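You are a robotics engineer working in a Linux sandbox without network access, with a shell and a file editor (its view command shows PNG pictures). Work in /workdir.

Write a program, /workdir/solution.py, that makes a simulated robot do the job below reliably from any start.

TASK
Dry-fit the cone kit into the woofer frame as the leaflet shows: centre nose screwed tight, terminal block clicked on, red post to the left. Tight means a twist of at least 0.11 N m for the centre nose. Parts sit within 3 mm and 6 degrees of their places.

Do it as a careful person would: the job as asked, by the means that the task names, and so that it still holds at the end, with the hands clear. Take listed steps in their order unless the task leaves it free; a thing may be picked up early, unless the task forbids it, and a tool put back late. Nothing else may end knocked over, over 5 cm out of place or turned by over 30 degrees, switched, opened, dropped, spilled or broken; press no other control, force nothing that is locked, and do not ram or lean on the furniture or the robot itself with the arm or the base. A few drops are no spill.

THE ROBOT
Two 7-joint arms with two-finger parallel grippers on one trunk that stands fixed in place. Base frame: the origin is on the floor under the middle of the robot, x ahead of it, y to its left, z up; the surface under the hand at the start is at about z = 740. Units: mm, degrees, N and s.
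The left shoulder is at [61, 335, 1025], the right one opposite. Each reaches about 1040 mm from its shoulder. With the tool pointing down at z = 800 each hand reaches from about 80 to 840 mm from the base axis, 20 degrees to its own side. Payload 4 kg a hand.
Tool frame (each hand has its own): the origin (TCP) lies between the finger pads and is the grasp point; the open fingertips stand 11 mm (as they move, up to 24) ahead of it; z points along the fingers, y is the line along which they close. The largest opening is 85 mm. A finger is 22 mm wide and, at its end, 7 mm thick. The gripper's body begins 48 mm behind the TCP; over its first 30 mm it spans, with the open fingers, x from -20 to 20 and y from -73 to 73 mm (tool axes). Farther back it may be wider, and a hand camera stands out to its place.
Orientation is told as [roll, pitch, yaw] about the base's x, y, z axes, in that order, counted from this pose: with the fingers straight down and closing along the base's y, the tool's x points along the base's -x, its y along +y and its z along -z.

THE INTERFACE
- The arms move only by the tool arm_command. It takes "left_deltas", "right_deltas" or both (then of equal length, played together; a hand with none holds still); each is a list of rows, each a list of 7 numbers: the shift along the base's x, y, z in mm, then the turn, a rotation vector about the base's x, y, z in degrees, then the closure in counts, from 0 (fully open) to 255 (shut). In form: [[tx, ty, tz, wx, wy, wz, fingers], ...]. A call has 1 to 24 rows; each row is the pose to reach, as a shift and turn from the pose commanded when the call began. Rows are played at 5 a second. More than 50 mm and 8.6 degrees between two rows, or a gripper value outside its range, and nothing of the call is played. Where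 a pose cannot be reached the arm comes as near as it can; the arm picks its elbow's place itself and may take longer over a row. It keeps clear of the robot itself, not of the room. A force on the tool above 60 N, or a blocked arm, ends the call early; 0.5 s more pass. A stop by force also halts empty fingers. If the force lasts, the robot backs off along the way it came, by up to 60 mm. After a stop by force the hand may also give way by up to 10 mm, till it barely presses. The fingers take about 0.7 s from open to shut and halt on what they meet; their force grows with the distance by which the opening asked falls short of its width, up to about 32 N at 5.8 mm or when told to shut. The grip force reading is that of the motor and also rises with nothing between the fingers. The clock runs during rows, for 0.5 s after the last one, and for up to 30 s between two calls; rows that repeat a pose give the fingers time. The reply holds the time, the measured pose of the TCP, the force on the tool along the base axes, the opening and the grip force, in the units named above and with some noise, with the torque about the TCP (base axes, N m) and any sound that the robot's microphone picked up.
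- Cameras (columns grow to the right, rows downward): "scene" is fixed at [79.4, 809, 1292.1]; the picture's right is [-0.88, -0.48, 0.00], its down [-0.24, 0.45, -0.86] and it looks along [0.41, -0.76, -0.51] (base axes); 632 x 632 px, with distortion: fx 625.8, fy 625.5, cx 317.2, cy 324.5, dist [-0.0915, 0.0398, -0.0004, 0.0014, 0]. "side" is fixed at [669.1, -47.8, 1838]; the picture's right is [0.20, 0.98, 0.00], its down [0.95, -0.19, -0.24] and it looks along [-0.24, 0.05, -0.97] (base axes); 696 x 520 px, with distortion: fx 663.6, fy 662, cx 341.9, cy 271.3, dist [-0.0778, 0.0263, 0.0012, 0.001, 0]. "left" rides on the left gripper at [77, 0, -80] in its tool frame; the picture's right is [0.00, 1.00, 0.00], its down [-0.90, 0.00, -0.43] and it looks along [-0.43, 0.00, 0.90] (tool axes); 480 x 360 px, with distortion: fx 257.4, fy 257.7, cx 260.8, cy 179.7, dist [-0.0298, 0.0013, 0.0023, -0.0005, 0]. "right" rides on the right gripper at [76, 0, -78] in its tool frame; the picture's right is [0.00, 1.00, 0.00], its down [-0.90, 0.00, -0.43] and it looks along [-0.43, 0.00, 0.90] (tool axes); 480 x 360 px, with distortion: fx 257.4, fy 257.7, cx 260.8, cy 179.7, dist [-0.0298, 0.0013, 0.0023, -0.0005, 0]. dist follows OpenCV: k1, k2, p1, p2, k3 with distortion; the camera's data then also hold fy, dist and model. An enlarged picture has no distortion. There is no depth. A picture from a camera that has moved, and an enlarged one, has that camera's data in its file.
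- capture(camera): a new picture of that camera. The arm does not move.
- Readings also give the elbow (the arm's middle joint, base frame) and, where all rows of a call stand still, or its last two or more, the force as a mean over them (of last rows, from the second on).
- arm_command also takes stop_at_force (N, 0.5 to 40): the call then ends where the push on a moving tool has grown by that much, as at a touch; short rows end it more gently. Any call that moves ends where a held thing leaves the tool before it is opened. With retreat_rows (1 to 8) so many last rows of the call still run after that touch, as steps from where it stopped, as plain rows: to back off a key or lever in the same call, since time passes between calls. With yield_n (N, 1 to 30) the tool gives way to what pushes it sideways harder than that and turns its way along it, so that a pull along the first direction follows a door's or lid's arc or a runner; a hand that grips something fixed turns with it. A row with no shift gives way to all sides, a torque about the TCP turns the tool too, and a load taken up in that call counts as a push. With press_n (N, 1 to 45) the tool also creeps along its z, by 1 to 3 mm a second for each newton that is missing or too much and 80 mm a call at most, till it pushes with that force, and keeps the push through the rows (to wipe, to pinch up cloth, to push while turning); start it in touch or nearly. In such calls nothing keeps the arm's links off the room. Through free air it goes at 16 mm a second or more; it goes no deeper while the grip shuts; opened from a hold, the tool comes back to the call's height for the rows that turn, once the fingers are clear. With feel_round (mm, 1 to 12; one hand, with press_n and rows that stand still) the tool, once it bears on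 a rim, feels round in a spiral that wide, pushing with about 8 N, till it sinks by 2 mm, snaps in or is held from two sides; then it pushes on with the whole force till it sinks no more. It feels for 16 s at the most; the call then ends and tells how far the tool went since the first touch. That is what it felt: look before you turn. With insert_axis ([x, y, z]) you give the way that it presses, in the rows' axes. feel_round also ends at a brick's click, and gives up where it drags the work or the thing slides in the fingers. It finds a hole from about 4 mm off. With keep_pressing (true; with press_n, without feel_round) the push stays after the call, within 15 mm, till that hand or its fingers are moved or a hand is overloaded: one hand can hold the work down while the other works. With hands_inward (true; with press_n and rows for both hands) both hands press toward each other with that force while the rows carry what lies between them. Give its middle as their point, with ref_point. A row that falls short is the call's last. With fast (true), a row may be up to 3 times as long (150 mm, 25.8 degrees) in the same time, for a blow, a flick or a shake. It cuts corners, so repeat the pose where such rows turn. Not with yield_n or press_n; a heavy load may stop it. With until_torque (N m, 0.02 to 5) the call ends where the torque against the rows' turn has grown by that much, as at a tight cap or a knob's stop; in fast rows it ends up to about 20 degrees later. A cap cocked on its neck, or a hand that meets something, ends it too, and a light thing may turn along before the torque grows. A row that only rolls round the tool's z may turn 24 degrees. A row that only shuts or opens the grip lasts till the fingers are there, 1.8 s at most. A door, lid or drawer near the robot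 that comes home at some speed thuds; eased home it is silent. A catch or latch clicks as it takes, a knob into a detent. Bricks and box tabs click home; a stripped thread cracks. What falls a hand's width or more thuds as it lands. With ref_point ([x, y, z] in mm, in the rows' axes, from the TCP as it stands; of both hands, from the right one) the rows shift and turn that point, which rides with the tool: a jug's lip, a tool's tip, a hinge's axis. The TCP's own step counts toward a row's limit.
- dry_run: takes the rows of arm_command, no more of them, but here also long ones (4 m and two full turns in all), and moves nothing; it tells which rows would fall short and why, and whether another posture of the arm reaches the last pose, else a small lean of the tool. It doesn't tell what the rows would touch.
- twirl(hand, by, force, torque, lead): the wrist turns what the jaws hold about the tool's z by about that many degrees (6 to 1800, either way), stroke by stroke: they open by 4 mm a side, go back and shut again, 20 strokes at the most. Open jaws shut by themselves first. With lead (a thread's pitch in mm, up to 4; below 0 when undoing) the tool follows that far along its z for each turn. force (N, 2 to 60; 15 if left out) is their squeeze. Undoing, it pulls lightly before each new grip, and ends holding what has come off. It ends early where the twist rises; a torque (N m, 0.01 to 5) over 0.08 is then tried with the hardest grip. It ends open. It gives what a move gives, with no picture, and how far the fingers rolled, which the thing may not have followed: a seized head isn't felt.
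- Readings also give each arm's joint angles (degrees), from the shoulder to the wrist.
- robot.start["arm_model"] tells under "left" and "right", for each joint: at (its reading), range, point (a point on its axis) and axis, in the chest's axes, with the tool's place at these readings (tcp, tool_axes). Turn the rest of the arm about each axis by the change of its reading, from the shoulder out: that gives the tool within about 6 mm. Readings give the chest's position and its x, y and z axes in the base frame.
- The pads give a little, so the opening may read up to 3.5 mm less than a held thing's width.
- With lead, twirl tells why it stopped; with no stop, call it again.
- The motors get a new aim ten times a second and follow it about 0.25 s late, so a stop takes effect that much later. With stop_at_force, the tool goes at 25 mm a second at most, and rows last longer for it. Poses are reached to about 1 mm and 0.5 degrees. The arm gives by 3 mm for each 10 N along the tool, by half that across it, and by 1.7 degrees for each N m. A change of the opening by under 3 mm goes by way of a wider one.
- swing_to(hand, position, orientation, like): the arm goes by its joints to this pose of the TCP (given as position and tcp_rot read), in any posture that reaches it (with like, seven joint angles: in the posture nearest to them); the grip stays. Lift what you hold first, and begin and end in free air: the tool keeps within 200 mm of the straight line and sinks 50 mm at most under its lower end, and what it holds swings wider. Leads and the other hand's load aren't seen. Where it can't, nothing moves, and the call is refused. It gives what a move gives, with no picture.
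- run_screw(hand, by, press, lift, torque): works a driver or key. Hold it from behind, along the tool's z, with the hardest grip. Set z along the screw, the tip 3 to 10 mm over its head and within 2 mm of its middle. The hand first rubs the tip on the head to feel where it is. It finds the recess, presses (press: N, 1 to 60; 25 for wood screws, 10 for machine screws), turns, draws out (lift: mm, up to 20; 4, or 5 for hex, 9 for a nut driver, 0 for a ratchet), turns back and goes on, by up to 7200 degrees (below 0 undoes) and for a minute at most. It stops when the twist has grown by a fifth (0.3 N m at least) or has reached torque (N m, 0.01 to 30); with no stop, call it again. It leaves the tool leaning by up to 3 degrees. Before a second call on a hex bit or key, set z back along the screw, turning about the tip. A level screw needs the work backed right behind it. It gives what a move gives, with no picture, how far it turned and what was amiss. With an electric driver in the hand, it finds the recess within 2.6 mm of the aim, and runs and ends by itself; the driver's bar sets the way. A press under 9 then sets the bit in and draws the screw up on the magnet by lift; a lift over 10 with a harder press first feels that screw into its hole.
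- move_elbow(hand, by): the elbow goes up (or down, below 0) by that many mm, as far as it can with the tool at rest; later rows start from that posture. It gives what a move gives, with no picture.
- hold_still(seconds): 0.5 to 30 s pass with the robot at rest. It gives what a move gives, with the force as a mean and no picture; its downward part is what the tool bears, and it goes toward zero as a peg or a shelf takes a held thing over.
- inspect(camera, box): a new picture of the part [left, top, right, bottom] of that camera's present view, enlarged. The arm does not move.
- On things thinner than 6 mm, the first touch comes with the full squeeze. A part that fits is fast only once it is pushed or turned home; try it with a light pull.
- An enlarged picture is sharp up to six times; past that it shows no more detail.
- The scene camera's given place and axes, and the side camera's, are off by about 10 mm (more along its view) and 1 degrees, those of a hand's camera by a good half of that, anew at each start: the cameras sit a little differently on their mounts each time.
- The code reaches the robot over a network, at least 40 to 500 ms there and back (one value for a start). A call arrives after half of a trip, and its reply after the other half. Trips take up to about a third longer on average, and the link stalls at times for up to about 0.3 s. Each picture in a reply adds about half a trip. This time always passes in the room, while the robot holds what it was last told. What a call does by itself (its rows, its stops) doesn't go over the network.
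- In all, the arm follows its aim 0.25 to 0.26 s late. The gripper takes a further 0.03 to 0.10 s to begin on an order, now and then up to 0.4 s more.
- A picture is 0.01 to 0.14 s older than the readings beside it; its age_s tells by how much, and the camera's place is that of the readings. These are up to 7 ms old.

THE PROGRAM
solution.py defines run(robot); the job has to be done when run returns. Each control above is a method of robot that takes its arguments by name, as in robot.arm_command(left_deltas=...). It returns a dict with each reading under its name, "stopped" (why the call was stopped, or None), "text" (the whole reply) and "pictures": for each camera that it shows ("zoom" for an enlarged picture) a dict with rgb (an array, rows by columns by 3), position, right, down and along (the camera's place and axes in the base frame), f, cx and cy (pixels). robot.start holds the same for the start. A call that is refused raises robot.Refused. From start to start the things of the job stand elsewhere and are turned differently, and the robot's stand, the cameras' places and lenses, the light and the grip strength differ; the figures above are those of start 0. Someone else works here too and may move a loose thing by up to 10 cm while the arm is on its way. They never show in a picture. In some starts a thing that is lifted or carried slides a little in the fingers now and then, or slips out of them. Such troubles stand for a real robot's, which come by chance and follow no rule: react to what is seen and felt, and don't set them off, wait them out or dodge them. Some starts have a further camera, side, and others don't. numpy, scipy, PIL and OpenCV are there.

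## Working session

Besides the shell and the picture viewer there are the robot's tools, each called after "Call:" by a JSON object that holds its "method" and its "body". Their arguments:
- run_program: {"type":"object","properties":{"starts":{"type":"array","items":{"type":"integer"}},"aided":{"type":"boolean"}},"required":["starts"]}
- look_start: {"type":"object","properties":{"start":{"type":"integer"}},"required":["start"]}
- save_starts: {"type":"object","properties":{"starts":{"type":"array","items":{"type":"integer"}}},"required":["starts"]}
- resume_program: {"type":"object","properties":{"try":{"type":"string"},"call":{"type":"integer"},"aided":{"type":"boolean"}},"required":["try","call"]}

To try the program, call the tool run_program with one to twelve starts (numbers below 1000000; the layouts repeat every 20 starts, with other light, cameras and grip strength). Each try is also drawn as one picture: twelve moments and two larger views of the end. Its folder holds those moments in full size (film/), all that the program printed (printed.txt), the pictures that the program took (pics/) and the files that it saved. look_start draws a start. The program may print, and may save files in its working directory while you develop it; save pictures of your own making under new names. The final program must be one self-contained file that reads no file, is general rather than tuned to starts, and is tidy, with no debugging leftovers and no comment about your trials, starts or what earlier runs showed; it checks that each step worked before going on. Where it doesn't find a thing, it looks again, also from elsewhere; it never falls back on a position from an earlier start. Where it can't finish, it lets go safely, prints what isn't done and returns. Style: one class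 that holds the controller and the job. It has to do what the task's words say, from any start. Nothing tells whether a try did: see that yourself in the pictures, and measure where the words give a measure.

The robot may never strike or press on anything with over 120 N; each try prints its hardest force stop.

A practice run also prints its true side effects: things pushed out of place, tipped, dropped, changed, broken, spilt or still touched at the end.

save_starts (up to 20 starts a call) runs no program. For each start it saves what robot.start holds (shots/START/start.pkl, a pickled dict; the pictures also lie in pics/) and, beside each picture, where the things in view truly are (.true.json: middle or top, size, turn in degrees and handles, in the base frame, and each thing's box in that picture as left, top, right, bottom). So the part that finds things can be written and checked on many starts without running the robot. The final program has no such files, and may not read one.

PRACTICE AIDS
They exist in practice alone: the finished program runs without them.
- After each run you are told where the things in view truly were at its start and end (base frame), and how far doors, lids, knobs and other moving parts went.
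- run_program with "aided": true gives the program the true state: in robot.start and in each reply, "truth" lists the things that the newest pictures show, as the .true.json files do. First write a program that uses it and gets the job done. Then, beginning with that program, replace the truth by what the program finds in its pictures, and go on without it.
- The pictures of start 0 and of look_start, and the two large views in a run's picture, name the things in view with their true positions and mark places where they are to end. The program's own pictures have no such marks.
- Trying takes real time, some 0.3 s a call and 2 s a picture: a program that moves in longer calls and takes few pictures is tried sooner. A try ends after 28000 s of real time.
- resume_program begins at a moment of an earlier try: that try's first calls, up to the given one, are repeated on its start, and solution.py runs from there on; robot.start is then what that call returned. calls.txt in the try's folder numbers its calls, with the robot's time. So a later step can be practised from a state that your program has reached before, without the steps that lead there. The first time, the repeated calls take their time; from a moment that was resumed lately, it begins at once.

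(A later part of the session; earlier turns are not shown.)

Call:
{"method": "run_program", "body": {"starts": [2,4,6,9,10,13,0,1], "aided": true}}

```text
start 2: the program ran to its end; ended at 799 s after 391 calls; force stops 0; side effects: none; picture: runs/017_start2/film.png
truly, at the start (base frame, mm): voice coil middle [402.0, 173.0, 769.0], turned 53.0 degrees; spider ring middle [420.0, 269.0, 746.0], turned -99.0 degrees; woofer cone middle [613.0, 302.0, 755.0], turned -43.0 degrees; treble cone middle [549.0, -131.0, 750.0], turned -160.0 degrees; gasket arc middle [418.0, -334.0, 745.0], turned 95.0 degrees; gasket arc middle [672.0, -322.0, 745.0], turned -169.0 degrees; gasket arc middle [415.0, 19.0, 745.0], turned 83.0 degrees; gasket arc middle [465.0, -185.0, 745.0], turned -76.0 degrees; centre nose middle [731.0, -136.0, 760.0], turned -140.0 degrees; terminal block middle [677.0, -113.0, 750.0], turned 132.0 degrees; woofer frame middle [566.0, 60.0, 782.0], turned -90.0 degrees; leaflet middle [834.0, 122.0, 873.0], turned -92.0 degrees
truly, at the end (base frame, mm): voice coil middle [581.0, 62.0, 781.0], turned 54.0 degrees; spider ring middle [581.0, 61.0, 782.0], turned -99.0 degrees; woofer cone middle [580.0, 62.0, 803.0], turned -43.0 degrees; treble cone middle [580.0, 62.0, 814.0], turned -164.0 degrees; gasket arc middle [518.0, 63.0, 820.0], turned 88.0 degrees; gasket arc middle [578.0, 0.0, 820.0], turned 177.0 degrees; gasket arc middle [642.0, 60.0, 820.0], turned -91.0 degrees; gasket arc middle [582.0, 122.0, 820.0], turned -1.0 degrees; centre nose middle [580.0, 61.0, 833.0], turned -141.0 degrees; terminal block middle [484.0, 63.0, 822.0], turned -91.0 degrees; bezel ring middle [460.0, 620.0, 755.0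], turned -90.0 degrees; round grille middle [560.0, 620.0, 744.0], turned -90.0 degrees; torn driver middle [660.0, 620.0, 754.0], turned -90.0 degrees; driver middle [540.0, 720.0, 754.0], turned -90.0 degrees
645.5
   down 658.8 [ 0.9  0.4  0.1  0.2 -0.4 -0.1] [14.3, 36.8, -0.9, 117.0, 1.1, 26.7, -18.2] 13.1 stopped in row 6 (left hand): the force on the tool changed by as much as was asked; the commanded pose now lies on the row's line, as far along as the tool got
   check gasket q0.98 [-0.6 -2.6] -1.9 frame q0.99 [0.2 0.3] -0.9 #68
   => (False, True) 664.8 [('gasket', 518, 63, 820, 88, 0), ('gasket', 577, 0, 820, 177, 0), ('gasket', 433, 236, 745, -178, 0), ('gasket', 465, -185, 745, -76, 0)] [-438.  149.]
   search gasket arc None [(array([433., 227.]), False, 1.0), (array([ 473., -182.]), False, 1.0)] #76
gasket arc left t 703.6 at [433. 228. 786.   2.   0.   0.] grip [ 0.  0. 29. 90.  0.  0.] room 89 look q0.96 [ 0.1 -0.3] #77
   hand 13.5 q0.94 [-0.4 -1.5 -0.1] free q0.96 [-0.9 -1.4  1.1  0.8 -0.2] #78
   hand 13.5 q0.98 [0.5 1.5 0.3] free q1.00 [ 0.2  1.5 -0.3  1.1  0.1] #79
   frame q0.65 [-1.1 -0.4] -0.0 yaw 89 #80
   probe [0. 0.] [0.6, 0.0, -0.2, 74.8] 13.5 
   check gasket q0.95 [-0.4  1.1] 1.0 frame q0.65 [ 0.8 -0.2] -1.1 #81
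   => (True, True) 725.8 [('gasket', 518, 63, 820, 88, 0), ('gasket', 577, 0, 820, 177, 0), ('gasket', 642, 60, 820, -91, 0)] [-438.  149.]
gasket arc left t 734.4 at [ 473. -181.  786.  104.   -0.    0.] grip [ 0.  0. 29. 90.  0.  0.] room 132 look q0.97 [-0.5 -2.2] #82
   hand 13.3 q0.98 [-0.1  0.2 -0.4] free q1.00 [-0.   0.2  0.  -0.3 -0.4] #83
   hand 13.3 q0.78 [-1.3  0.   0.4] free q0.87 [-1.5  0.2 -1.4  1.4 -0.5] #84
   frame q0.77 [-0.  -0.2] -0.0 yaw 179 #85
   probe [0. 0.] [-0.9, -0.6, -0.1, 74.9] 13.3 
   check gasket q0.64 [-1.7  0.7] 1.2 frame q0.91 [0.5 0.8] -0.9 #86
   => (True, True) 755.2 [('gasket', 518, 63, 820, 88, 0), ('gasket', 578, 0, 820, 177, 0), ('gasket', 642, 60, 820, -91, 0), ('gasket', 582, 122, 820, -1, 0)] [-438.  149.]
terminal block right t 767.4 at [ 678. -111.  796. -138.    0.    0.] grip [ 0.  0. 28.  0.  0.  0.] room 44 look q0.97 [-0.6 -1.3] #87
   hand 32.0 q0.97 [-0.3 -0.7 -0.3] free q0.97 [-0.1 -0.7 -0.4  0.3 -0.4] #88
   hand 32.0 q0.92 [-0.7  2.1 -0.1] free q0.92 [-0.8  2.1  0.   0.5 -0.1] #89
   frame q0.94 [-0.   0.5] -0.0 yaw -1 #90
   probe [0. 0.] [-0.1, -0.2, 0.1, 75.6] 32.0 
   press {'press_n': 10} 71.3 snap
   OFF right 794.5 [ 0.2 -0.8 -4.4 -0.   0.3  0. ] [27.2, 61.0, -41.1, 29.8, 35.1, 95.6, 132.4]
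   check termin q1.00 [-0.3 -0.7] -0.1 frame q0.96 [-0.8 -0.1] -1.4 #91
   => (True, True) 794.5 [('termin', 484, 63, 822, -91, 0)] [-438.  149.]
The woofer is dry-fitted.

start 4: the program ran to its end; ended at 657 s after 287 calls; force stops 0; side effects: none; picture: runs/017_start4/film.png
truly, at the start (base frame, mm): voice coil middle [379.0, 235.0, 769.0], turned 60.0 degrees; spider ring middle [277.0, 303.0, 746.0], turned -95.0 degrees; woofer cone middle [515.0, 346.0, 755.0], turned -94.0 degrees; treble cone middle [562.0, 4.0, 750.0], turned -35.0 degrees; gasket arc middle [300.0, -147.0, 745.0], turned 76.0 degrees; gasket arc middle [381.0, -444.0, 745.0], turned -157.0 degrees; gasket arc middle [406.0, -340.0, 745.0], turned 86.0 degrees; gasket arc middle [394.0, -197.0, 745.0], turned -35.0 degrees; centre nose middle [544.0, -210.0, 760.0], turned -97.0 degrees; terminal block middle [591.0, -265.0, 750.0], turned -97.0 degrees; woofer frame middle [416.0, 10.0, 782.0], turned -90.0 degrees; leaflet middle [730.0, -62.0, 873.0], turned -89.0 degrees
truly, at the end (base frame, mm): voice coil middle [426.0, 4.0, 781.0], turned 49.0 degrees; spider ring middle [426.0, 5.0, 782.0], turned -105.0 degrees; woofer cone middle [426.0, 3.0, 803.0], turned -104.0 degrees; treble cone middle [427.0, 4.0, 814.0], turned -46.0 degrees; gasket arc middle [486.0, -7.0, 820.0], turned -100.0 degrees; gasket arc middle [415.0, -56.0, 820.0], turned 169.0 degrees; gasket arc middle [366.0, 15.0, 820.0], turned 80.0 degrees; gasket arc middle [439.0, 64.0, 820.0], turned -11.0 degrees; centre nose middle [426.0, 4.0, 833.0], turned -101.0 degrees; terminal block middle [331.0, 22.0, 822.0], turned -102.0 degrees; round grille middle [410.0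, 570.0, 744.0], turned -90.0 degrees; bezel ring middle [310.0, 570.0, 755.0], turned -90.0 degrees; torn driver middle [510.0, 570.0, 754.0], turned -90.0 degrees
 [0.5, -0.4, 0.3, 75.0] 13.3 
   check gasket q0.77 [ 0.  -1.6] -0.8 frame q0.99 [-1.1 -0.1] -2.3 #57
   => (True, True) 517.8 [('gasket', 427, -51, 820, 178, 0), ('gasket', 369, 11, 820, 88, 0), ('gasket', 433, 71, 820, -3, 0)] [-418.  148.]
gasket arc right t 527.4 at [ 291. -147.  786. -104.    0.    0.] grip [ 0.  0. 29. 90.  0.  0.] room 52 look q0.94 [2.  1.2] #58
   hand 13.1 q1.00 [-0.   0.5  1.3] free q1.00 [ 0.   0.5 -0.3  0.   1.2] #59
   hand 13.1 q0.95 [ 1.6 -0.6  0. ] free q1.00 [ 1.6 -0.6 -0.9  0.8 -0.4] #60
   frame q0.79 [-1.6  0.1] 0.0 yaw -271 #61
   probe [0. 0.] [0.8, 0.2, 0.1, 74.8] 13.1 
   check gasket q0.84 [-0.2  0.6] 0.7 frame q0.98 [ 1.4 -0. ] -2.1 #62
   => (True, True) 551.3 [('gasket', 491, 7, 820, -92, 0), ('gasket', 427, -51, 820, 178, 0), ('gasket', 369, 11, 820, 88, 0), ('gasket', 433, 71, 820, -3, 0)] [-418.  148.]
terminal block right t 559.8 at [ 590. -266.  796. -187.    0.   -0.] grip [   0.    0.   28. -180.    0.    0.] room 28 look q0.98 [ 0.  -0.1] #63
   hand 32.0 q0.91 [-0.   1.4 -1.3] free q0.92 [ 0.   1.4 -0.2  0.5 -1.2] #64
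   hand 32.0 q0.88 [-0.4  0.3  0. ] free q0.88 [-0.4  0.3 -0.   0.4  0.1] #65
   frame q1.00 [-0.  -0.5] -0.1 yaw -183 #66
   probe [0. 0.] [0.6, -0.6, 0.0, 77.0] 32.0 
   press {'press_n': 10} 76.9 
   press {'press_n': 12, 'feel_round': 3} 76.9 
   press {'press_n': 16} 75.0 
   set down [290. 148. 740.] 0.0 [array([  0.,   2.,  28., 179.,   0.,   0.])] 596.4
   down 608.5 [ 0.1 -2.4  0.2 -0.1  0.1  0.4] [61.9, 48.5, -4.0, 87.7, 4.6, 44.3, -68.9] 32.0 stopped in row 5 (right hand): the force on the tool changed by as much as was asked; the commanded pose now lies on the row's line, as far along as the tool got
   check termin q0.20 [-2.   1.5] -1.1 frame q1.00 [-3.3 -6. ] -11.8 #67
   => (False, False) 614.5 [('termin', 291, 147, 750, -91, 0)] [-418.  148.]
terminal block left t 626.8 at [290. 148. 796. 180.   0.  -0.] grip [   0.    0.   28. -180.    0.    0.] room 54 look q0.98 [ 1.1 -0.3] #68
   hand 32.0 q0.97 [-0.1 -0.6 -0. ] free q0.97 [ 0.4 -0.6 -0.6 -0.1  0.1] #69
   hand 32.0 q0.85 [0.  0.1 0. ] free q0.85 [-0.1  0.1  0.1  0.2 -0. ] #70
   frame q1.00 [ 0.5 -0. ] 0.2 yaw 168 #71
   probe [0. 0.] [0.4, -0.1, -0.2, 76.9] 32.0 
   press {'press_n': 10} 76.7 
   press {'press_n': 12, 'feel_round': 3} 71.2 snap
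   check termin q0.68 [-0.7 -0.1] -1.1 frame q0.86 [-0.5  0.4] -11.1 #72
   => (True, True) 652.7 [('termin', 331, 22, 822, -102, 0)] [-441.  148.]
The woofer is dry-fitted.

start 6: the program ran to its end; ended at 623 s after 272 calls; force stops 0; side effects: none; picture: runs/017_start6/film.png
truly, at the start (base frame, mm): voice coil middle [361.0, 161.0, 769.0], turned -124.0 degrees; spider ring middle [267.0, 259.0, 746.0], turned 145.0 degrees; woofer cone middle [479.0, 317.0, 755.0], turned -149.0 degrees; treble cone middle [496.0, -221.0, 750.0], turned -135.0 degrees; gasket arc middle [309.0, -172.0, 745.0], turned 67.0 degrees; gasket arc middle [236.0, -103.0, 745.0], turned -86.0 degrees; gasket arc middle [444.0, -121.0, 745.0], turned -26.0 degrees; gasket arc middle [328.0, -296.0, 745.0], turned -111.0 degrees; centre nose middle [563.0, -269.0, 760.0], turned 155.0 degrees; terminal block middle [614.0, -260.0, 750.0], turned 38.0 degrees; woofer frame middle [416.0, 10.0, 782.0], turned -90.0 degrees
truly, at the end (base frame, mm): voice coil middle [431.0, 10.0, 781.0], turned -124.0 degrees; spider ring middle [431.0, 10.0, 782.0], turned 144.0 degrees; woofer cone middle [431.0, 11.0, 803.0], turned -149.0 degrees; treble cone middle [430.0, 10.0, 814.0], turned -124.0 degrees; gasket arc middle [368.0, 10.0, 820.0], turned 90.0 degrees; gasket arc middle [431.0, 72.0, 820.0], turned -1.0 degrees; gasket arc middle [431.0, -50.0, 820.0], turned 180.0 degrees; gasket arc middle [490.0, 9.0, 820.0], turned -91.0 degrees; centre nose middle [430.0, 10.0, 833.0], turned 123.0 degrees; terminal block middle [334.0, 10.0, 822.0], turned -90.0 degrees; round grille middle [410.0, 570.0, 744.0], turned -90.0 degrees; bezel ring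 middle [310.0, 570.0, 755.0], turned -90.0 degrees; torn driver middle [510.0, 570.0, 754.0], turned -90.0 degrees
ck gasket q0.76 [-0.9 -1.3] -1.6 frame q0.96 [1.1 0.6] -0.3 #47
   => (True, True) 490.1 [('gasket', 491, 9, 820, -91, 0)] [-414.  167.]
gasket arc right t 498.9 at [ 301. -169.  786. -113.    0.   -0.] grip [ 0.  0. 29. 90.  0.  0.] room 42 look q0.97 [ 0.4 -0.5] #48
   hand 13.3 q0.93 [ 0.2 -0.3  0.2] free q0.93 [ 0.3 -0.3 -0.3 -0.1  0.2] #49
   hand 13.3 q0.93 [ 0.3 -0.3  0.1] free q0.96 [ 0.3 -0.4 -1.2  0.9 -0.3] #50
   frame q0.80 [ 0.5 -0.2] 0.0 yaw -90 #51
   probe [0. 0.] [0.5, 0.6, -0.2, 74.9] 13.3 
   check gasket q0.88 [0.2 1.2] 0.2 frame q0.92 [-0.4  0.5] -0.2 #52
   => (True, True) 518.6 [('gasket', 368, 10, 820, 90, 0), ('gasket', 491, 9, 820, -91, 0)] [-414.  167.]
gasket arc right t 526.8 at [ 244. -106.  786.  -86.   -0.    0.] grip [  0.   0.  29. -90.   0.   0.] room 75 look q0.97 [-0.1 -0.7] #53
   hand 13.1 q0.98 [-0.   0.4 -0.7] free q0.98 [ 0.2  0.4 -0.2 -0.5 -0.8] #54
   hand 13.1 q1.00 [ 1.  -0.4 -0.3] free q1.00 [ 0.9 -0.4 -1.1  1.   0.4] #55
   frame q0.85 [ 1.  -0.3] -0.3 yaw -1 #56
   probe [0. 0.] [0.3, 0.6, -0.0, 75.1] 13.1 
   check gasket q0.66 [-0.2 -2.1] -1.7 frame q0.88 [-1.5  0.7] 0.1 #57
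   => (True, True) 548.0 [('gasket', 368, 10, 820, 90, 0), ('gasket', 431, 72, 820, -1, 0), ('gasket', 491, 9, 820, -91, 0)] [-414.  167.]
gasket arc right t 556.2 at [ 470. -132.  786.  -50.    0.    0.] grip [  -6.  -28.   29. -114.    0.    0.] room 19 look q0.99 [ 0.1 -0.2] #58
   hand 12.9 q1.00 [-0.1  0.1 -2.1] free q1.00 [-0.3  0.2 -0.2  0.3 -1.9] #59
   hand 12.9 q0.95 [0.2 1.  0.4] free q0.95 [-0.5  1.   0.   1.4  0.9] #60
   frame q0.74 [0.4 0.7] -0.0 yaw -206 #61
   probe [0. 0.] [-0.4, 0.1, -0.3, 75.2] 12.9 
   check gasket q0.81 [-0.9  0. ] -0.4 frame q1.00 [ 0.1 -1.1] -0.0 #62
   => (True, True) 580.4 [('gasket', 368, 10, 820, 90, 0), ('gasket', 431, 72, 820, -1, 0), ('gasket', 431, -50, 820, 180, 0), ('gasket', 490, 9, 820, -91, 0)] [-414.  167.]
terminal block right t 588.7 at [ 615. -260.  796. -232.   -0.    0.] grip [ 0.  0. 28.  0.  0.  0.] room 77 look q0.91 [-1.3  0.4] #63
   hand 31.8 q0.92 [0.1 0.8 0.3] free q0.92 [ 0.3  0.8 -0.4  0.7  0.4] #64
   hand 31.8 q0.89 [-0.  -1.  -0.5] free q0.90 [-0.2 -1.   0.2  0.3 -0.6] #65
   frame q1.00 [-0.2  0.3] -0.0 yaw 0 #66
   probe [0. 0.] [-0.1, -0.0, 0.2, 77.2] 31.8 
   press {'press_n': 10} 71.2 snap
   check termin q0.88 [-0.8  0.1] -1.1 frame q0.95 [-0.  -0.1] -0.1 #67
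   => (True, True) 618.0 [('termin', 334, 10, 822, -90, 0)] [-414.  167.]
The woofer is dry-fitted.

start 9: the program ran to its end; ended at 939 s after 396 calls; force stops 0; side effects: none; picture: runs/017_start9/film.png
truly, at the start (base frame, mm): voice coil middle [315.0, 287.0, 769.0], turned -98.0 degrees; spider ring middle [376.0, 404.0, 746.0], turned -37.0 degrees; woofer cone middle [488.0, 245.0, 755.0], turned 105.0 degrees; treble cone middle [617.0, -57.0, 750.0], turned 106.0 degrees; gasket arc middle [445.0, -251.0, 745.0], turned 10.0 degrees; gasket arc middle [325.0, -266.0, 745.0], turned -27.0 degrees; gasket arc middle [515.0, -84.0, 745.0], turned 46.0 degrees; gasket arc middle [564.0, -213.0, 745.0], turned 106.0 degrees; centre nose middle [710.0, -152.0, 760.0], turned 85.0 degrees; terminal block middle [681.0, -204.0, 750.0], turned -64.0 degrees; woofer frame middle [466.0, 60.0, 782.0], turned -90.0 degrees; leaflet middle [790.0, 109.0, 873.0], turned -97.0 degrees
truly, at the end (base frame, mm): voice coil middle [325.0, 171.0, 769.0], turned -96.0 degrees; spider ring middle [479.0, 62.0, 782.0], turned -36.0 degrees; woofer cone middle [478.0, 63.0, 803.0], turned 105.0 degrees; treble cone middle [479.0, 62.0, 814.0], turned 106.0 degrees; gasket arc middle [540.0, 61.0, 820.0], turned -90.0 degrees; gasket arc middle [479.0, 123.0, 820.0], turned 1.0 degrees; gasket arc middle [400.0, -143.0, 745.0], turned 179.0 degrees; gasket arc middle [417.0, 62.0, 820.0], turned 89.0 degrees; centre nose middle [479.0, 62.0, 833.0], turned 32.0 degrees; terminal block middle [383.0, 62.0, 822.0], turned -91.0 degrees; bezel ring middle [360.0, 620.0, 755.0], turned -90.0 degrees; round grille middle [460.0, 620.0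, 744.0], turned -90.0 degrees; woofer frame middle [466.0, 62.0, 782.0], turned -91.0 degrees
) 772.5 [('gasket', 540, 62, 820, -90, 0), ('gasket', 479, 122, 820, 1, 0), ('gasket', 350, -119, 745, 180, 0), ('gasket', 417, 61, 820, 90, 0)] [-433.  143.]
gasket arc right t 782.9 at [ 351. -126.  786.    0.   -0.    0.] grip [ 0.  0. 29. 90.  0.  0.] room 92 look q0.96 [-0. -1.] #63
   hand 13.1 q0.98 [-0.  -1.  -0.6] free q0.98 [ 0.1 -1.  -0.1 -0.5 -0.5] #64
   hand 13.3 q0.89 [-0.  -0.1  0.5] free q1.00 [ 0.2 -0.1 -2.2  1.1 -0.3] #65
   SLID [ 0.  -0.9  2.1] 1.5
   frame q0.69 [0.5 0.2] 0.5 yaw -1 #66
   probe [0. 0.] [0.1, -0.2, 0.1, 78.2] 13.3 
   probe [-0.8  1. ] [-0.2, 0.8, 0.1, 78.1] 13.3 
   probe [-1.2 -1.2] [-1.1, -1.4, -0.4, 77.7] 13.3 
   probe [ 1.8 -0.2] [2.2, -0.6, -0.4, 81.4] 13.3 
   probe [-2.   0.8] [-1.9, 1.5, 0.1, 79.4] 13.3 
   probe [1.5 1.7] [1.0, 2.1, 0.1, 80.5] 13.3 
   probe [ 0.8 -2. ] [1.1, -1.6, 0.0, 77.5] 13.3 
   probe [-2.2 -0.5] [-2.2, 0.5, 0.0, 79.3] 13.3 
   probe [-0.8 -2.2] [-1.1, -2.5, 0.1, 78.2] 13.3 
   probe [2.2 1. ] [1.4, 1.3, 0.1, 80.2] 13.3 
   probe [-0.8  2.8] [-0.8, 2.4, 0.1, 79.5] 13.3 
   probe [ 1.  -2.2] [1.1, -1.8, 0.0, 77.9] 13.3 
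   probe [-2.8 -1.2] [-2.5, -1.4, 0.1, 77.7] 13.3 
   probe [2.8 0.5] [2.9, 0.7, -0.4, 81.2] 13.3 
   probe [ 2.5 -2.5] [3.2, -2.8, 0.0, 81.0] 13.3 
   probe [-0.5  0. ] [-0.2, -0.1, 0.0, 77.4] 13.3 
   set down [ 400. -151.  740.] -90.0 [array([-1., -1., 27., 89., -1.,  0.])] 867.6
   down 882.0 [-0.4 -0.5  2.5  0.1  0.1 -0. ] [6.1, 40.9, -31.4, 118.6, 42.7, 31.1, 110.2] 13.3 stopped in row 6 (right hand): the force on the tool changed by as much as was asked; the commanded pose now lies on the row's line, as far along as the tool got
   check gasket q0.41 [-1.3 -2.5] -0.3 frame q0.83 [-0.5 -0.3] 0.1 #67
   => (False, True) 889.3 [('gasket', 540, 61, 820, -90, 0), ('gasket', 479, 123, 820, 1, 0), ('gasket', 400, -143, 745, 179, 0), ('gasket', 417, 62, 820, 89, 0)] [-433.  143.]
terminal block right t 902.8 at [ 682. -205.  795. -154.   -0.   -0.] grip [   0.    0.   28. -180.    0.    0.] room 45 look q0.98 [-0.8 -0.9] #68
   hand 32.0 q0.97 [-0.5  1.8 -0.1] free q0.97 [-0.2  1.8 -0.4  0.2  0.1] #69
   hand 32.0 q0.88 [ 0.7 -0.6 -0.2] free q0.88 [ 0.9 -0.5 -0.3  0.2 -0.1] #70
   frame q1.00 [-0.1  0. ] -0.1 yaw -180 #71
   probe [0. 0.] [-0.2, -0.5, -0.2, 75.9] 32.0 
   press {'press_n': 10} 70.9 snap
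   check termin q0.71 [-1. -0.] -0.7 frame q1.00 [ 0.5 -0.2] -0.2 #72
   => (True, True) 933.1 [('termin', 383, 62, 822, -91, 0)] [-433.  143.]
The woofer is dry-fitted.

start 10: the program ran to its end; ended at 674 s after 311 calls; force stops 0; side effects: none; picture: runs/017_start10/film.png
truly, at the start (base frame, mm): voice coil middle [499.0, 69.0, 769.0], turned -2.0 degrees; spider ring middle [406.0, 268.0, 746.0], turned 9.0 degrees; woofer cone middle [541.0, 257.0, 755.0], turned 0.0 degrees; treble cone middle [634.0, -258.0, 750.0], turned 60.0 degrees; gasket arc middle [359.0, -267.0, 745.0], turned -73.0 degrees; gasket arc middle [595.0, -431.0, 745.0], turned -91.0 degrees; gasket arc middle [451.0, -238.0, 745.0], turned -51.0 degrees; gasket arc middle [428.0, -458.0, 745.0], turned 139.0 degrees; centre nose middle [611.0, -186.0, 760.0], turned 4.0 degrees; terminal block middle [533.0, -323.0, 750.0], turned -103.0 degrees; woofer frame middle [467.0, -40.0, 782.0], turned -90.0 degrees; leaflet middle [799.0, 92.0, 873.0], turned -92.0 degrees; torn driver middle [560.0, 520.0, 754.0], turned -90.0 degrees; round grille middle [460.0, 520.0, 744.0], turned -90.0 degrees
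truly, at the end (base frame, mm): voice coil middle [480.0, -39.0, 781.0], turned 2.0 degrees; spider ring middle [480.0, -40.0, 782.0], turned 9.0 degrees; woofer cone middle [480.0, -39.0, 803.0], turned 2.0 degrees; treble cone middle [480.0, -39.0, 814.0], turned 58.0 degrees; gasket arc middle [420.0, -39.0, 820.0], turned 91.0 degrees; gasket arc middle [543.0, -40.0, 820.0], turned -90.0 degrees; gasket arc middle [482.0, 21.0, 820.0], turned -1.0 degrees; gasket arc middle [481.0, -101.0, 820.0], turned 180.0 degrees; centre nose middle [480.0, -40.0, 833.0], turned -2.0 degrees; terminal block middle [611.0, -287.0, 750.0], turned -91.0 degrees; bezel ring middle [360.0, 520.0, 755.0], turned -90.0 degrees; round grille middle [460.0, 520.0, 744.0], turned -90.0 degrees; torn driver middle [560.0, 520.0, 754.0], turned -90.0 degrees
 -0.5 -0. ] free q0.98 [-0.2 -0.4 -1.1  1.   0.2] #50
   frame q0.88 [-0.3 -1.1] -0.6 yaw -90 #51
   probe [0. 0.] [0.4, 0.0, 0.2, 75.2] 13.2 
   check gasket q0.90 [0.8 3. ] 0.5 frame q0.63 [-0.3 -0.9] -1.1 #52
   => (True, True) 509.5 [('gasket', 542, -40, 820, -90, 0), ('gasket', 480, -100, 820, 180, 0)] [-456.  143.]
gasket arc right t 518.0 at [ 458. -233.  786.  -51.    0.    0.] grip [  0.   0.  29. -90.   0.   0.] room 58 look q1.00 [ 0.9 -0.7] #53
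   hand 13.2 q0.98 [-0.4  0.8  0.1] free q0.98 [-0.3  0.8 -0.  -0.1  0.1] #54
   hand 13.2 q0.95 [ 0.2 -0.8 -0.3] free q0.95 [-0.  -0.8 -0.4  1.  -0.1] #55
   frame q0.78 [1.4 1.4] 0.9 yaw -1 #56
   probe [0. 0.] [-1.1, -0.5, 0.2, 74.9] 13.2 
   check gasket q0.81 [-0.4  0.8] -1.7 frame q0.63 [ 1.1 -0.4] -0.1 #57
   => (True, True) 540.1 [('gasket', 542, -40, 820, -90, 0), ('gasket', 481, 21, 820, 0, 0), ('gasket', 481, -101, 820, 180, 0)] [-456.  143.]
gasket arc right t 549.1 at [ 367. -265.  786.  -73.    0.    0.] grip [  0.   0.  29. -90.   0.   0.] room 108 look q1.00 [ 0.7 -0.7] #58
   hand 13.0 q0.89 [-0.   1.  -0.7] free q0.89 [-0.2  1.   0.3  0.3 -0.7] #59
   hand 12.8 q0.66 [ 4.5 -0.6 -0.8] free q0.98 [ 3.5 -0.9 -0.1  0.6 -1.7] #60
   frame q0.75 [-1.2  1.7] 0.9 yaw -271 #61
   probe [0. 0.] [-0.5, 0.2, -0.1, 75.1] 12.8 
   check gasket q0.61 [-0.7 -1.2] -0.9 frame q0.76 [-0.8 -0.9] 0.3 #62
   => (True, True) 574.6 [('gasket', 420, -39, 820, 91, 0), ('gasket', 543, -40, 820, -90, 0), ('gasket', 482, 21, 820, -1, 0), ('gasket', 481, -101, 820, 180, 0)] [-456.  143.]
terminal block right t 583.1 at [ 534. -323.  795. -192.    0.   -0.] grip [   0.    0.   28. -180.    0.    0.] room 151 look q0.99 [-1.1 -0.6] #63
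   hand 32.1 q0.91 [ 0.2  1.1 -0.2] free q0.93 [ 0.5  1.1 -0.4  0.2 -0.1] #64
   STOP right 591.9 [ 438.2 -144.5  907.2 -184.5    0.3    0.3] 24.4 stopped in row 8 (right hand): the held thing left the tool; the commanded pose is now the measured one thud
   check termin q0.21 [-2.2 -0.7] -1.8 frame q0.99 [0.2 0.2] 0.4 #65
   => (False, False) 596.1 [('termin', 611, -287, 750, -91, 180)] [-456.  143.]
   perched q0.29 [-97.   -1.3  74.4] 4.9
   search terminal block [ 534. -323.  740.] [] #66
   search terminal block [ 440. -146.  907.] [] #67
   search terminal block [ 534. -323.  740.] [] #68
   search terminal block [ 440. -146.  907.] [] #69
   search terminal block None [] #77
   search terminal block None [] #85
Stopped: the terminal block was not found. Not done: terminal block.

start 13: the program ran to its end; ended at 646 s after 276 calls; force stops 0; side effects: none; picture: runs/017_start13/film.png
truly, at the start (base frame, mm): voice coil middle [456.0, 306.0, 769.0], turned 67.0 degrees; spider ring middle [432.0, 398.0, 746.0], turned 28.0 degrees; woofer cone middle [593.0, 213.0, 755.0], turned -154.0 degrees; treble cone middle [585.0, -122.0, 750.0], turned -177.0 degrees; gasket arc middle [623.0, -265.0, 745.0], turned 95.0 degrees; gasket arc middle [398.0, -398.0, 745.0], turned 9.0 degrees; gasket arc middle [363.0, -273.0, 745.0], turned 83.0 degrees; gasket arc middle [793.0, -289.0, 745.0], turned 164.0 degrees; centre nose middle [541.0, -177.0, 760.0], turned -85.0 degrees; terminal block middle [670.0, -388.0, 750.0], turned 78.0 degrees; woofer frame middle [516.0, 10.0, 782.0], turned -90.0 degrees; round grille middle [510.0, 570.0, 744.0], turned -90.0 degrees; bezel ring middle [410.0, 570.0, 755.0], turned -90.0 degrees
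truly, at the end (base frame, mm): voice coil middle [514.0, 182.0, 781.0], turned 73.0 degrees; spider ring middle [515.0, 182.0, 782.0], turned 35.0 degrees; woofer cone middle [514.0, 182.0, 803.0], turned -147.0 degrees; treble cone middle [513.0, 182.0, 814.0], turned -169.0 degrees; gasket arc middle [623.0, -265.0, 745.0], turned 95.0 degrees; gasket arc middle [398.0, -398.0, 745.0], turned 9.0 degrees; gasket arc middle [363.0, -273.0, 745.0], turned 83.0 degrees; gasket arc middle [793.0, -289.0, 745.0], turned 164.0 degrees; centre nose middle [515.0, 182.0, 833.0], turned -112.0 degrees; terminal block middle [670.0, -388.0, 750.0], turned 78.0 degrees; bezel ring middle [410.0, 570.0, 755.0], turned -90.0 degrees; round grille middle [510.0, 570.0, 744.0], turned -90.0 degrees; woofer frame middle [502.0, 181.0, 782.0], turned -83.0 degrees; torn driver middle [610.0, 570.0, 754.0], turned -90.0 degrees; driver middle [490.0, 670.0, 754.0], turned -90.0 degrees
1.8] [-1.2, -2.0, 0.2, 64.2] 32.7 
   lower [0.2, -0.2, -0.1, 48.4] 32.7 
   check woofer q1.00 [-0.4  0.6] 0.0 frame q0.62 [ 0.3 -0.3] 0.1 #37
   => (True, True) 336.6 [('woofer', 530, 11, 803, -154, 0)] [-475.  157.]
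treble cone right t 347.6 at [ 584. -118.  796.  -90.   -0.    0.] grip [  0.   0.  30. -90.   0.   0.] room 20 look q1.00 [ 1. -1.] #38
   hand 51.6 q0.98 [ 0.3 -0.2  0. ] free q0.98 [ 0.2 -0.2  0.   0.2 -0. ] #39
   hand 51.6 q0.98 [-0.  -0.4  0. ] free q0.98 [-0.2 -0.4  0.2  0.2 -0. ] #40
   frame q0.99 [-0.7  0.4] -0.4 yaw -90 #41
   probe [0. 0.] [-0.9, -1.1, -0.2, 64.6] 51.6 
   lower [-0.4, 0.8, 0.3, 64.5] 51.6 
   check treble q0.97 [-0.5  0.5] 0.0 frame q0.92 [0.2 0.4] 0.2 #42
   => (True, True) 375.1 [('treble', 529, 11, 814, -177, 0)] [-475.  157.]
centre nose right t 381.0 at [ 540. -175.  816.  -90.   -0.   -0.] grip [  0.   0.  39. -90.   0.   0.] room 35 look q0.71 [-1.6 -0.7] #43
   hand 22.9 q0.89 [-1.5 -0.1  0. ] free q0.94 [-0.5 -0.2 -1.  -0.8  0. ] #44
   hand 22.9 q0.91 [0.3 0.1 0. ] free q1.00 [ 1.3  0.  -1.6 -0.2 -0. ] #45
   frame q0.91 [ 0.1 -0.3] -0.3 yaw -90 #46
   probe [0. 0.] [0.4, -0.5, 0.0, 78.4] 22.9 
   lower [0.4, -0.1, 0.0, 78.3] 22.9 
   twirl 454.3 720.0 [ 530.3   10.4  856.5 -270.3   -0.4    0. ] 78.8 None
   twirl 512.8 720.0 [ 530.3   10.1  855.9 -270.5   -0.1    0.7] 78.2 None
   twirl 570.6 720.0 [ 530.2   10.4  852.7 -271.     0.4    0.4] 75.0 None
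   twirl 583.7 21.0 [ 530.2   10.4  850.9 -301.7    0.2    0. ] 73.2 the twist at the wrist rose to the torque asked for
   tighten -10.0 [0.04, -0.05, 0.16] 22.3 72.0 None 
   tighten -10.0 [-0.07, 0.03, 0.19] 22.7 71.5 None 
   tighten -10.0 [0.02, 0.04, 0.15] 22.7 70.9 None 
   set down [520. 191. 740.] 180.0 [array([  0.,   2.,  38., -90.,   0.,  -0.])] 605.0
   STOP right 611.1 [ 515.8  184.7  849.5 -270.     2.5    1.8] 23.2 stopped in row 7 (right hand): the arm was blocked; the commanded pose is now the measured one None
   OFF right 618.8 [-0.7 -2.8 -4.4  0.1  0.2  0. ] [47.9, 43.0, 23.3, 61.7, -15.8, 78.3, -117.0]
    frame q0.00 [0. 0.] -0.1 #47
   wide frame [444.  105.7 740. ] -35.8 0.09134615384615384 #48
    frame q0.00 [0. 0.] -0.1 #49
   wide frame [444.3 106.2 740. ] -35.6 0.11538461538461539 #50
    frame q0.00 [0. 0.] -0.1 #51
   wide frame [444.  105.7 740. ] -25.1 0.10096153846153846 #52
    frame q0.00 [0. 0.] -0.1 #53
Stopped: the frame was lost from sight. Not done: gasket arc, gasket arc, gasket arc, gasket arc, terminal block.

start 0: the program ran to its end; ended at 696 s after 335 calls; force stops 0; side effects: none; picture: runs/017_start0/film.png
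truly, at the start (base frame, mm): voice coil middle [595.0, -3.0, 769.0], turned 69.0 degrees; spider ring middle [417.0, 442.0, 746.0], turned -2.0 degrees; woofer cone middle [387.0, 259.0, 755.0], turned -1.0 degrees; treble cone middle [548.0, -85.0, 750.0], turned 114.0 degrees; gasket arc middle [414.0, -143.0, 745.0], turned -142.0 degrees; gasket arc middle [470.0, -402.0, 745.0], turned 118.0 degrees; gasket arc middle [543.0, -230.0, 745.0], turned 81.0 degrees; gasket arc middle [359.0, -275.0, 745.0], turned 64.0 degrees; centre nose middle [660.0, -270.0, 760.0], turned 178.0 degrees; terminal block middle [642.0, -324.0, 750.0], turned -57.0 degrees; woofer frame middle [466.0, 60.0, 782.0], turned -90.0 degrees; leaflet middle [799.0, 97.0, 873.0], turned -95.0 degrees
truly, at the end (base frame, mm): voice coil middle [480.0, 60.0, 781.0], turned 65.0 degrees; spider ring middle [480.0, 60.0, 782.0], turned -3.0 degrees; woofer cone middle [481.0, 59.0, 803.0], turned -2.0 degrees; treble cone middle [480.0, 59.0, 814.0], turned 113.0 degrees; gasket arc middle [414.0, -143.0, 745.0], turned -142.0 degrees; gasket arc middle [418.0, 60.0, 820.0], turned 90.0 degrees; gasket arc middle [541.0, 60.0, 820.0], turned -90.0 degrees; gasket arc middle [479.0, -2.0, 820.0], turned 179.0 degrees; centre nose middle [480.0, 60.0, 833.0], turned 128.0 degrees; terminal block middle [384.0, 61.0, 822.0], turned -90.0 degrees; bezel ring middle [360.0, 620.0, 755.0], turned -90.0 degrees; round grille middle [460.0, 620.0, 744.0], turned -90.0 degrees; torn driver middle [560.0, 620.0, 754.0], turned -90.0 degrees; woofer frame middle [467.0, 60.0, 782.0], turned -90.0 degrees
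ay([ 0.,  1., 28., 90., -1.,  0.])] 572.5
   down 586.1 [-0.3 -0.5  2.1 -0.3 -0.1 -0.3] [54.9, 73.2, -20.3, 31.6, 18.8, 77.2, -65.3] 13.2 stopped in row 6 (right hand): the force on the tool changed by as much as was asked; the commanded pose now lies on the row's line, as far along as the tool got
   check gasket q0.41 [-1.2  0.4] 1.7 frame q0.85 [0.2 0.7] -0.3 #57
   => (False, True) 593.3 [('gasket', 414, -143, 745, -142, 0), ('gasket', 418, 60, 820, 90, 0), ('gasket', 410, 272, 745, -1, 0), ('gasket', 479, -2, 820, 179, 0)] [-416.  142.]
   OFF right 602.2 [-0.1  4.7  1.6  0.7 -0.4  0.1] [-37.5, 37.4, -82.8, 72.1, 38.0, 100.0, 54.8]
   OFF right 612.0 [ 0.1  5.1  5.   0.6 -0.5  0.5] [-37.8, 37.5, -83.8, 72.0, 38.6, 100.3, 54.4]
   OFF right 615.2 [ -0.9 -10.9  -5.5  -0.4   0.1  -0.2] [7.4, 43.7, -70.2, 53.3, 41.9, 104.2, 31.1]
   search gasket arc None [(array([412., 282.]), False, 1.0)] #65
   STOP right 625.6 [ 429.5 -243.7 1043.1  -89.7    0.     0.2] 84.9 stopped in row 9 (right hand): the arm was blocked (upper arm on something outside); the commanded pose is now the measured one None
gasket arc left t 635.1 at [412. 284. 786. 179.   0.  -0.] grip [ 0.  0. 29. 90.  0.  0.] room 94 look q0.89 [-0.3 -0.9] #66
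   hand 13.1 q1.00 [-0.2 -1.  -0.1] free q1.00 [-0.5 -1.  -0.2  1.2 -0.3] #67
   hand 13.1 q0.95 [-1.6  0.3 -0. ] free q1.00 [-2.2  0.3 -0.3  2.3 -0.6] #68
   frame q0.69 [-0.9  0. ] 0.0 yaw 90 #69
   probe [0. 0.] [-0.5, -0.5, -0.1, 74.8] 13.1 
   check gasket q0.70 [-0.5  0.8] 1.2 frame q0.83 [ 0.9 -0.4] -0.5 #70
   => (True, True) 656.2 [('gasket', 418, 60, 820, 90, 0), ('gasket', 541, 60, 820, -90, 0), ('gasket', 479, -2, 820, 179, 0)] [-494.  142.]
terminal block right t 666.9 at [ 643. -325.  796. -148.   -0.   -0.] grip [   0.    0.   28. -180.    0.    0.] room 150 look q0.99 [-1.6  0.1] #71
   hand 31.8 q1.00 [-0.2  0.8 -0.4] free q1.00 [ 0.2  0.8 -0.5  0.1 -0.4] #72
   hand 31.8 q0.97 [ 0.5  0.5 -0.1] free q0.99 [ 0.6  0.5 -0.2  0.  -0.1] #73
   frame q1.00 [-0.3  0.6] 0.4 yaw -181 #74
   probe [0. 0.] [-0.2, -0.2, 0.2, 76.1] 31.8 
   press {'press_n': 10} 71.4 snap
   check termin q0.71 [-1.1 -0.1] -0.5 frame q0.82 [ 0.2 -0.3] -0.3 #75
   => (True, True) 690.5 [('termin', 384, 61, 822, -90, 0)] [-494.  142.]
The woofer is dry-fitted.
   STOP right 695.5 [ 413.3 -267.1 1004.4 -105.1    0.2    0.6] 84.9 stopped in row 12 (right hand): the arm was blocked (upper arm on something outside); the commanded pose is now the measured one None

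start 1: the program ran to its end; ended at 626 s after 276 calls; force stops 0; side effects: none; picture: runs/017_start1/film.png
truly, at the start (base frame, mm): voice coil middle [317.0, 32.0, 769.0], turned -172.0 degrees; spider ring middle [316.0, 366.0, 746.0], turned -149.0 degrees; woofer cone middle [546.0, 275.0, 755.0], turned -111.0 degrees; treble cone middle [577.0, -84.0, 750.0], turned -76.0 degrees; gasket arc middle [436.0, -374.0, 745.0], turned 78.0 degrees; gasket arc middle [365.0, -259.0, 745.0], turned -159.0 degrees; gasket arc middle [544.0, -337.0, 745.0], turned -86.0 degrees; gasket arc middle [484.0, -95.0, 745.0], turned -129.0 degrees; centre nose middle [684.0, -200.0, 760.0], turned -164.0 degrees; terminal block middle [712.0, -281.0, 750.0], turned -27.0 degrees; woofer frame middle [466.0, 60.0, 782.0], turned -90.0 degrees; leaflet middle [761.0, 116.0, 873.0], turned -92.0 degrees
truly, at the end (base frame, mm): voice coil middle [480.0, 61.0, 781.0], turned -173.0 degrees; spider ring middle [481.0, 60.0, 782.0], turned -151.0 degrees; woofer cone middle [480.0, 60.0, 803.0], turned -113.0 degrees; treble cone middle [480.0, 60.0, 814.0], turned -79.0 degrees; gasket arc middle [419.0, 62.0, 820.0], turned 88.0 degrees; gasket arc middle [478.0, -1.0, 820.0], turned 178.0 degrees; gasket arc middle [483.0, 121.0, 820.0], turned -3.0 degrees; gasket arc middle [541.0, 57.0, 820.0], turned -93.0 degrees; centre nose middle [480.0, 60.0, 833.0], turned 162.0 degrees; terminal block middle [384.0, 64.0, 822.0], turned -92.0 degrees; bezel ring middle [360.0, 620.0, 755.0], turned -90.0 degrees; round grille middle [460.0, 620.0, 744.0], turned -90.0 degrees; woofer frame middle [467.0, 61.0, 782.0], turned -92.0 degrees
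ket arc right t 505.0 at [ 553. -337.  786.  -86.    0.    0.] grip [  0.   0.  29. -90.   0.   0.] room 111 look q0.99 [0.1 0.3] #53
   hand 13.0 q0.89 [0.  2.1 0.1] free q0.89 [ 0.2  2.1 -0.4 -0.1  0.1] #54
   hand 12.9 q0.94 [ 3.9 -0.6 -3.4] free q0.96 [ 4.  -0.6 -1.1  0.5 -3. ] #55
   frame q0.87 [ 0.  -0.2] -0.4 yaw -2 #56
   probe [0. 0.] [-0.4, 0.3, 0.1, 75.7] 12.9 
   check gasket q0.77 [-1.2 -1.3] -1.8 frame q0.88 [-0.3  0.3] -1.9 #57
   => (True, True) 526.5 [('gasket', 419, 62, 820, 88, 0), ('gasket', 483, 121, 820, -3, 0), ('gasket', 541, 57, 820, -93, 0)] [-420.  141.]
gasket arc right t 538.4 at [ 369. -267.  786. -159.    0.    0.] grip [  0.   0.  29. -90.   0.   0.] room 203 look q0.93 [-0.1  0.1] #58
   hand 13.1 q0.98 [0.1 1.2 0.5] free q1.00 [ 0.4  1.2 -0.5 -0.4  0.6] #59
   hand 13.1 q1.00 [-0.2 -0.7  0.1] free q1.00 [-0.2 -0.7 -1.   1.2  0.5] #60
   frame q0.93 [-0.4 -0. ] 0.0 yaw -182 #61
   probe [0. 0.] [0.2, 0.4, 0.2, 74.8] 13.1 
   check gasket q0.90 [ 0.2 -0.5] -0.5 frame q0.97 [ 0.5 -0.2] -2.1 #62
   => (True, True) 559.2 [('gasket', 419, 62, 820, 88, 0), ('gasket', 478, -1, 820, 178, 0), ('gasket', 483, 121, 820, -3, 0), ('gasket', 541, 57, 820, -93, 0)] [-420.  141.]
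terminal block right t 567.9 at [ 714. -281.  795. -117.    0.   -0.] grip [   0.    0.   28. -180.    0.    0.] room 94 look q0.99 [-0.9 -0.3] #63
   hand 32.0 q0.92 [ 0.1  1.4 -0.1] free q0.92 [ 0.1  1.4 -0.2  0.6 -0. ] #64
   STOP right 576.8 [ 587.3 -148.7  902.9 -141.9    0.2   -0.5] 25.2 stopped in row 7 (right hand): the held thing left the tool; the commanded pose is now the measured one thud
   check termin q0.26 [-3.2 -0.2] -0.9 frame q0.99 [ 0.1 -0.1] -2.3 #65
   => (False, False) 581.6 [('termin', 695, -260, 750, -27, 0)] [-420.  141.]
   perched q0.27 [-96.2   0.   73.5] 3.2
   search terminal block [ 714. -281.  740.] [(array([ 696., -260.]), False, 0.96)] #66
terminal block right t 594.8 at [ 697. -260.  796. -117.   -0.    0.] grip [   0.    0.   28. -180.    0.    0.] room 75 look q0.98 [-0.  -0.4] #67
   hand 32.0 q0.90 [-0.8  1.4  0.5] free q0.90 [-0.7  1.4 -0.2  0.5  0.6] #68
   hand 32.0 q0.86 [ 0.2 -1.1  0. ] free q0.86 [ 0.3 -1.1 -0.1  0.2  0. ] #69
   frame q1.00 [-0.4 -0. ] 0.2 yaw -182 #70
   probe [0. 0.] [-0.3, -0.1, 0.0, 76.3] 32.0 
   press {'press_n': 10} 71.2 snap
   check termin q0.70 [-0.6 -0.1] -0.5 frame q0.97 [0.5 0.1] -2.1 #71
   => (True, True) 620.9 [('termin', 384, 64, 822, -92, 0)] [-420.  141.]
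The woofer is dry-fitted.
```

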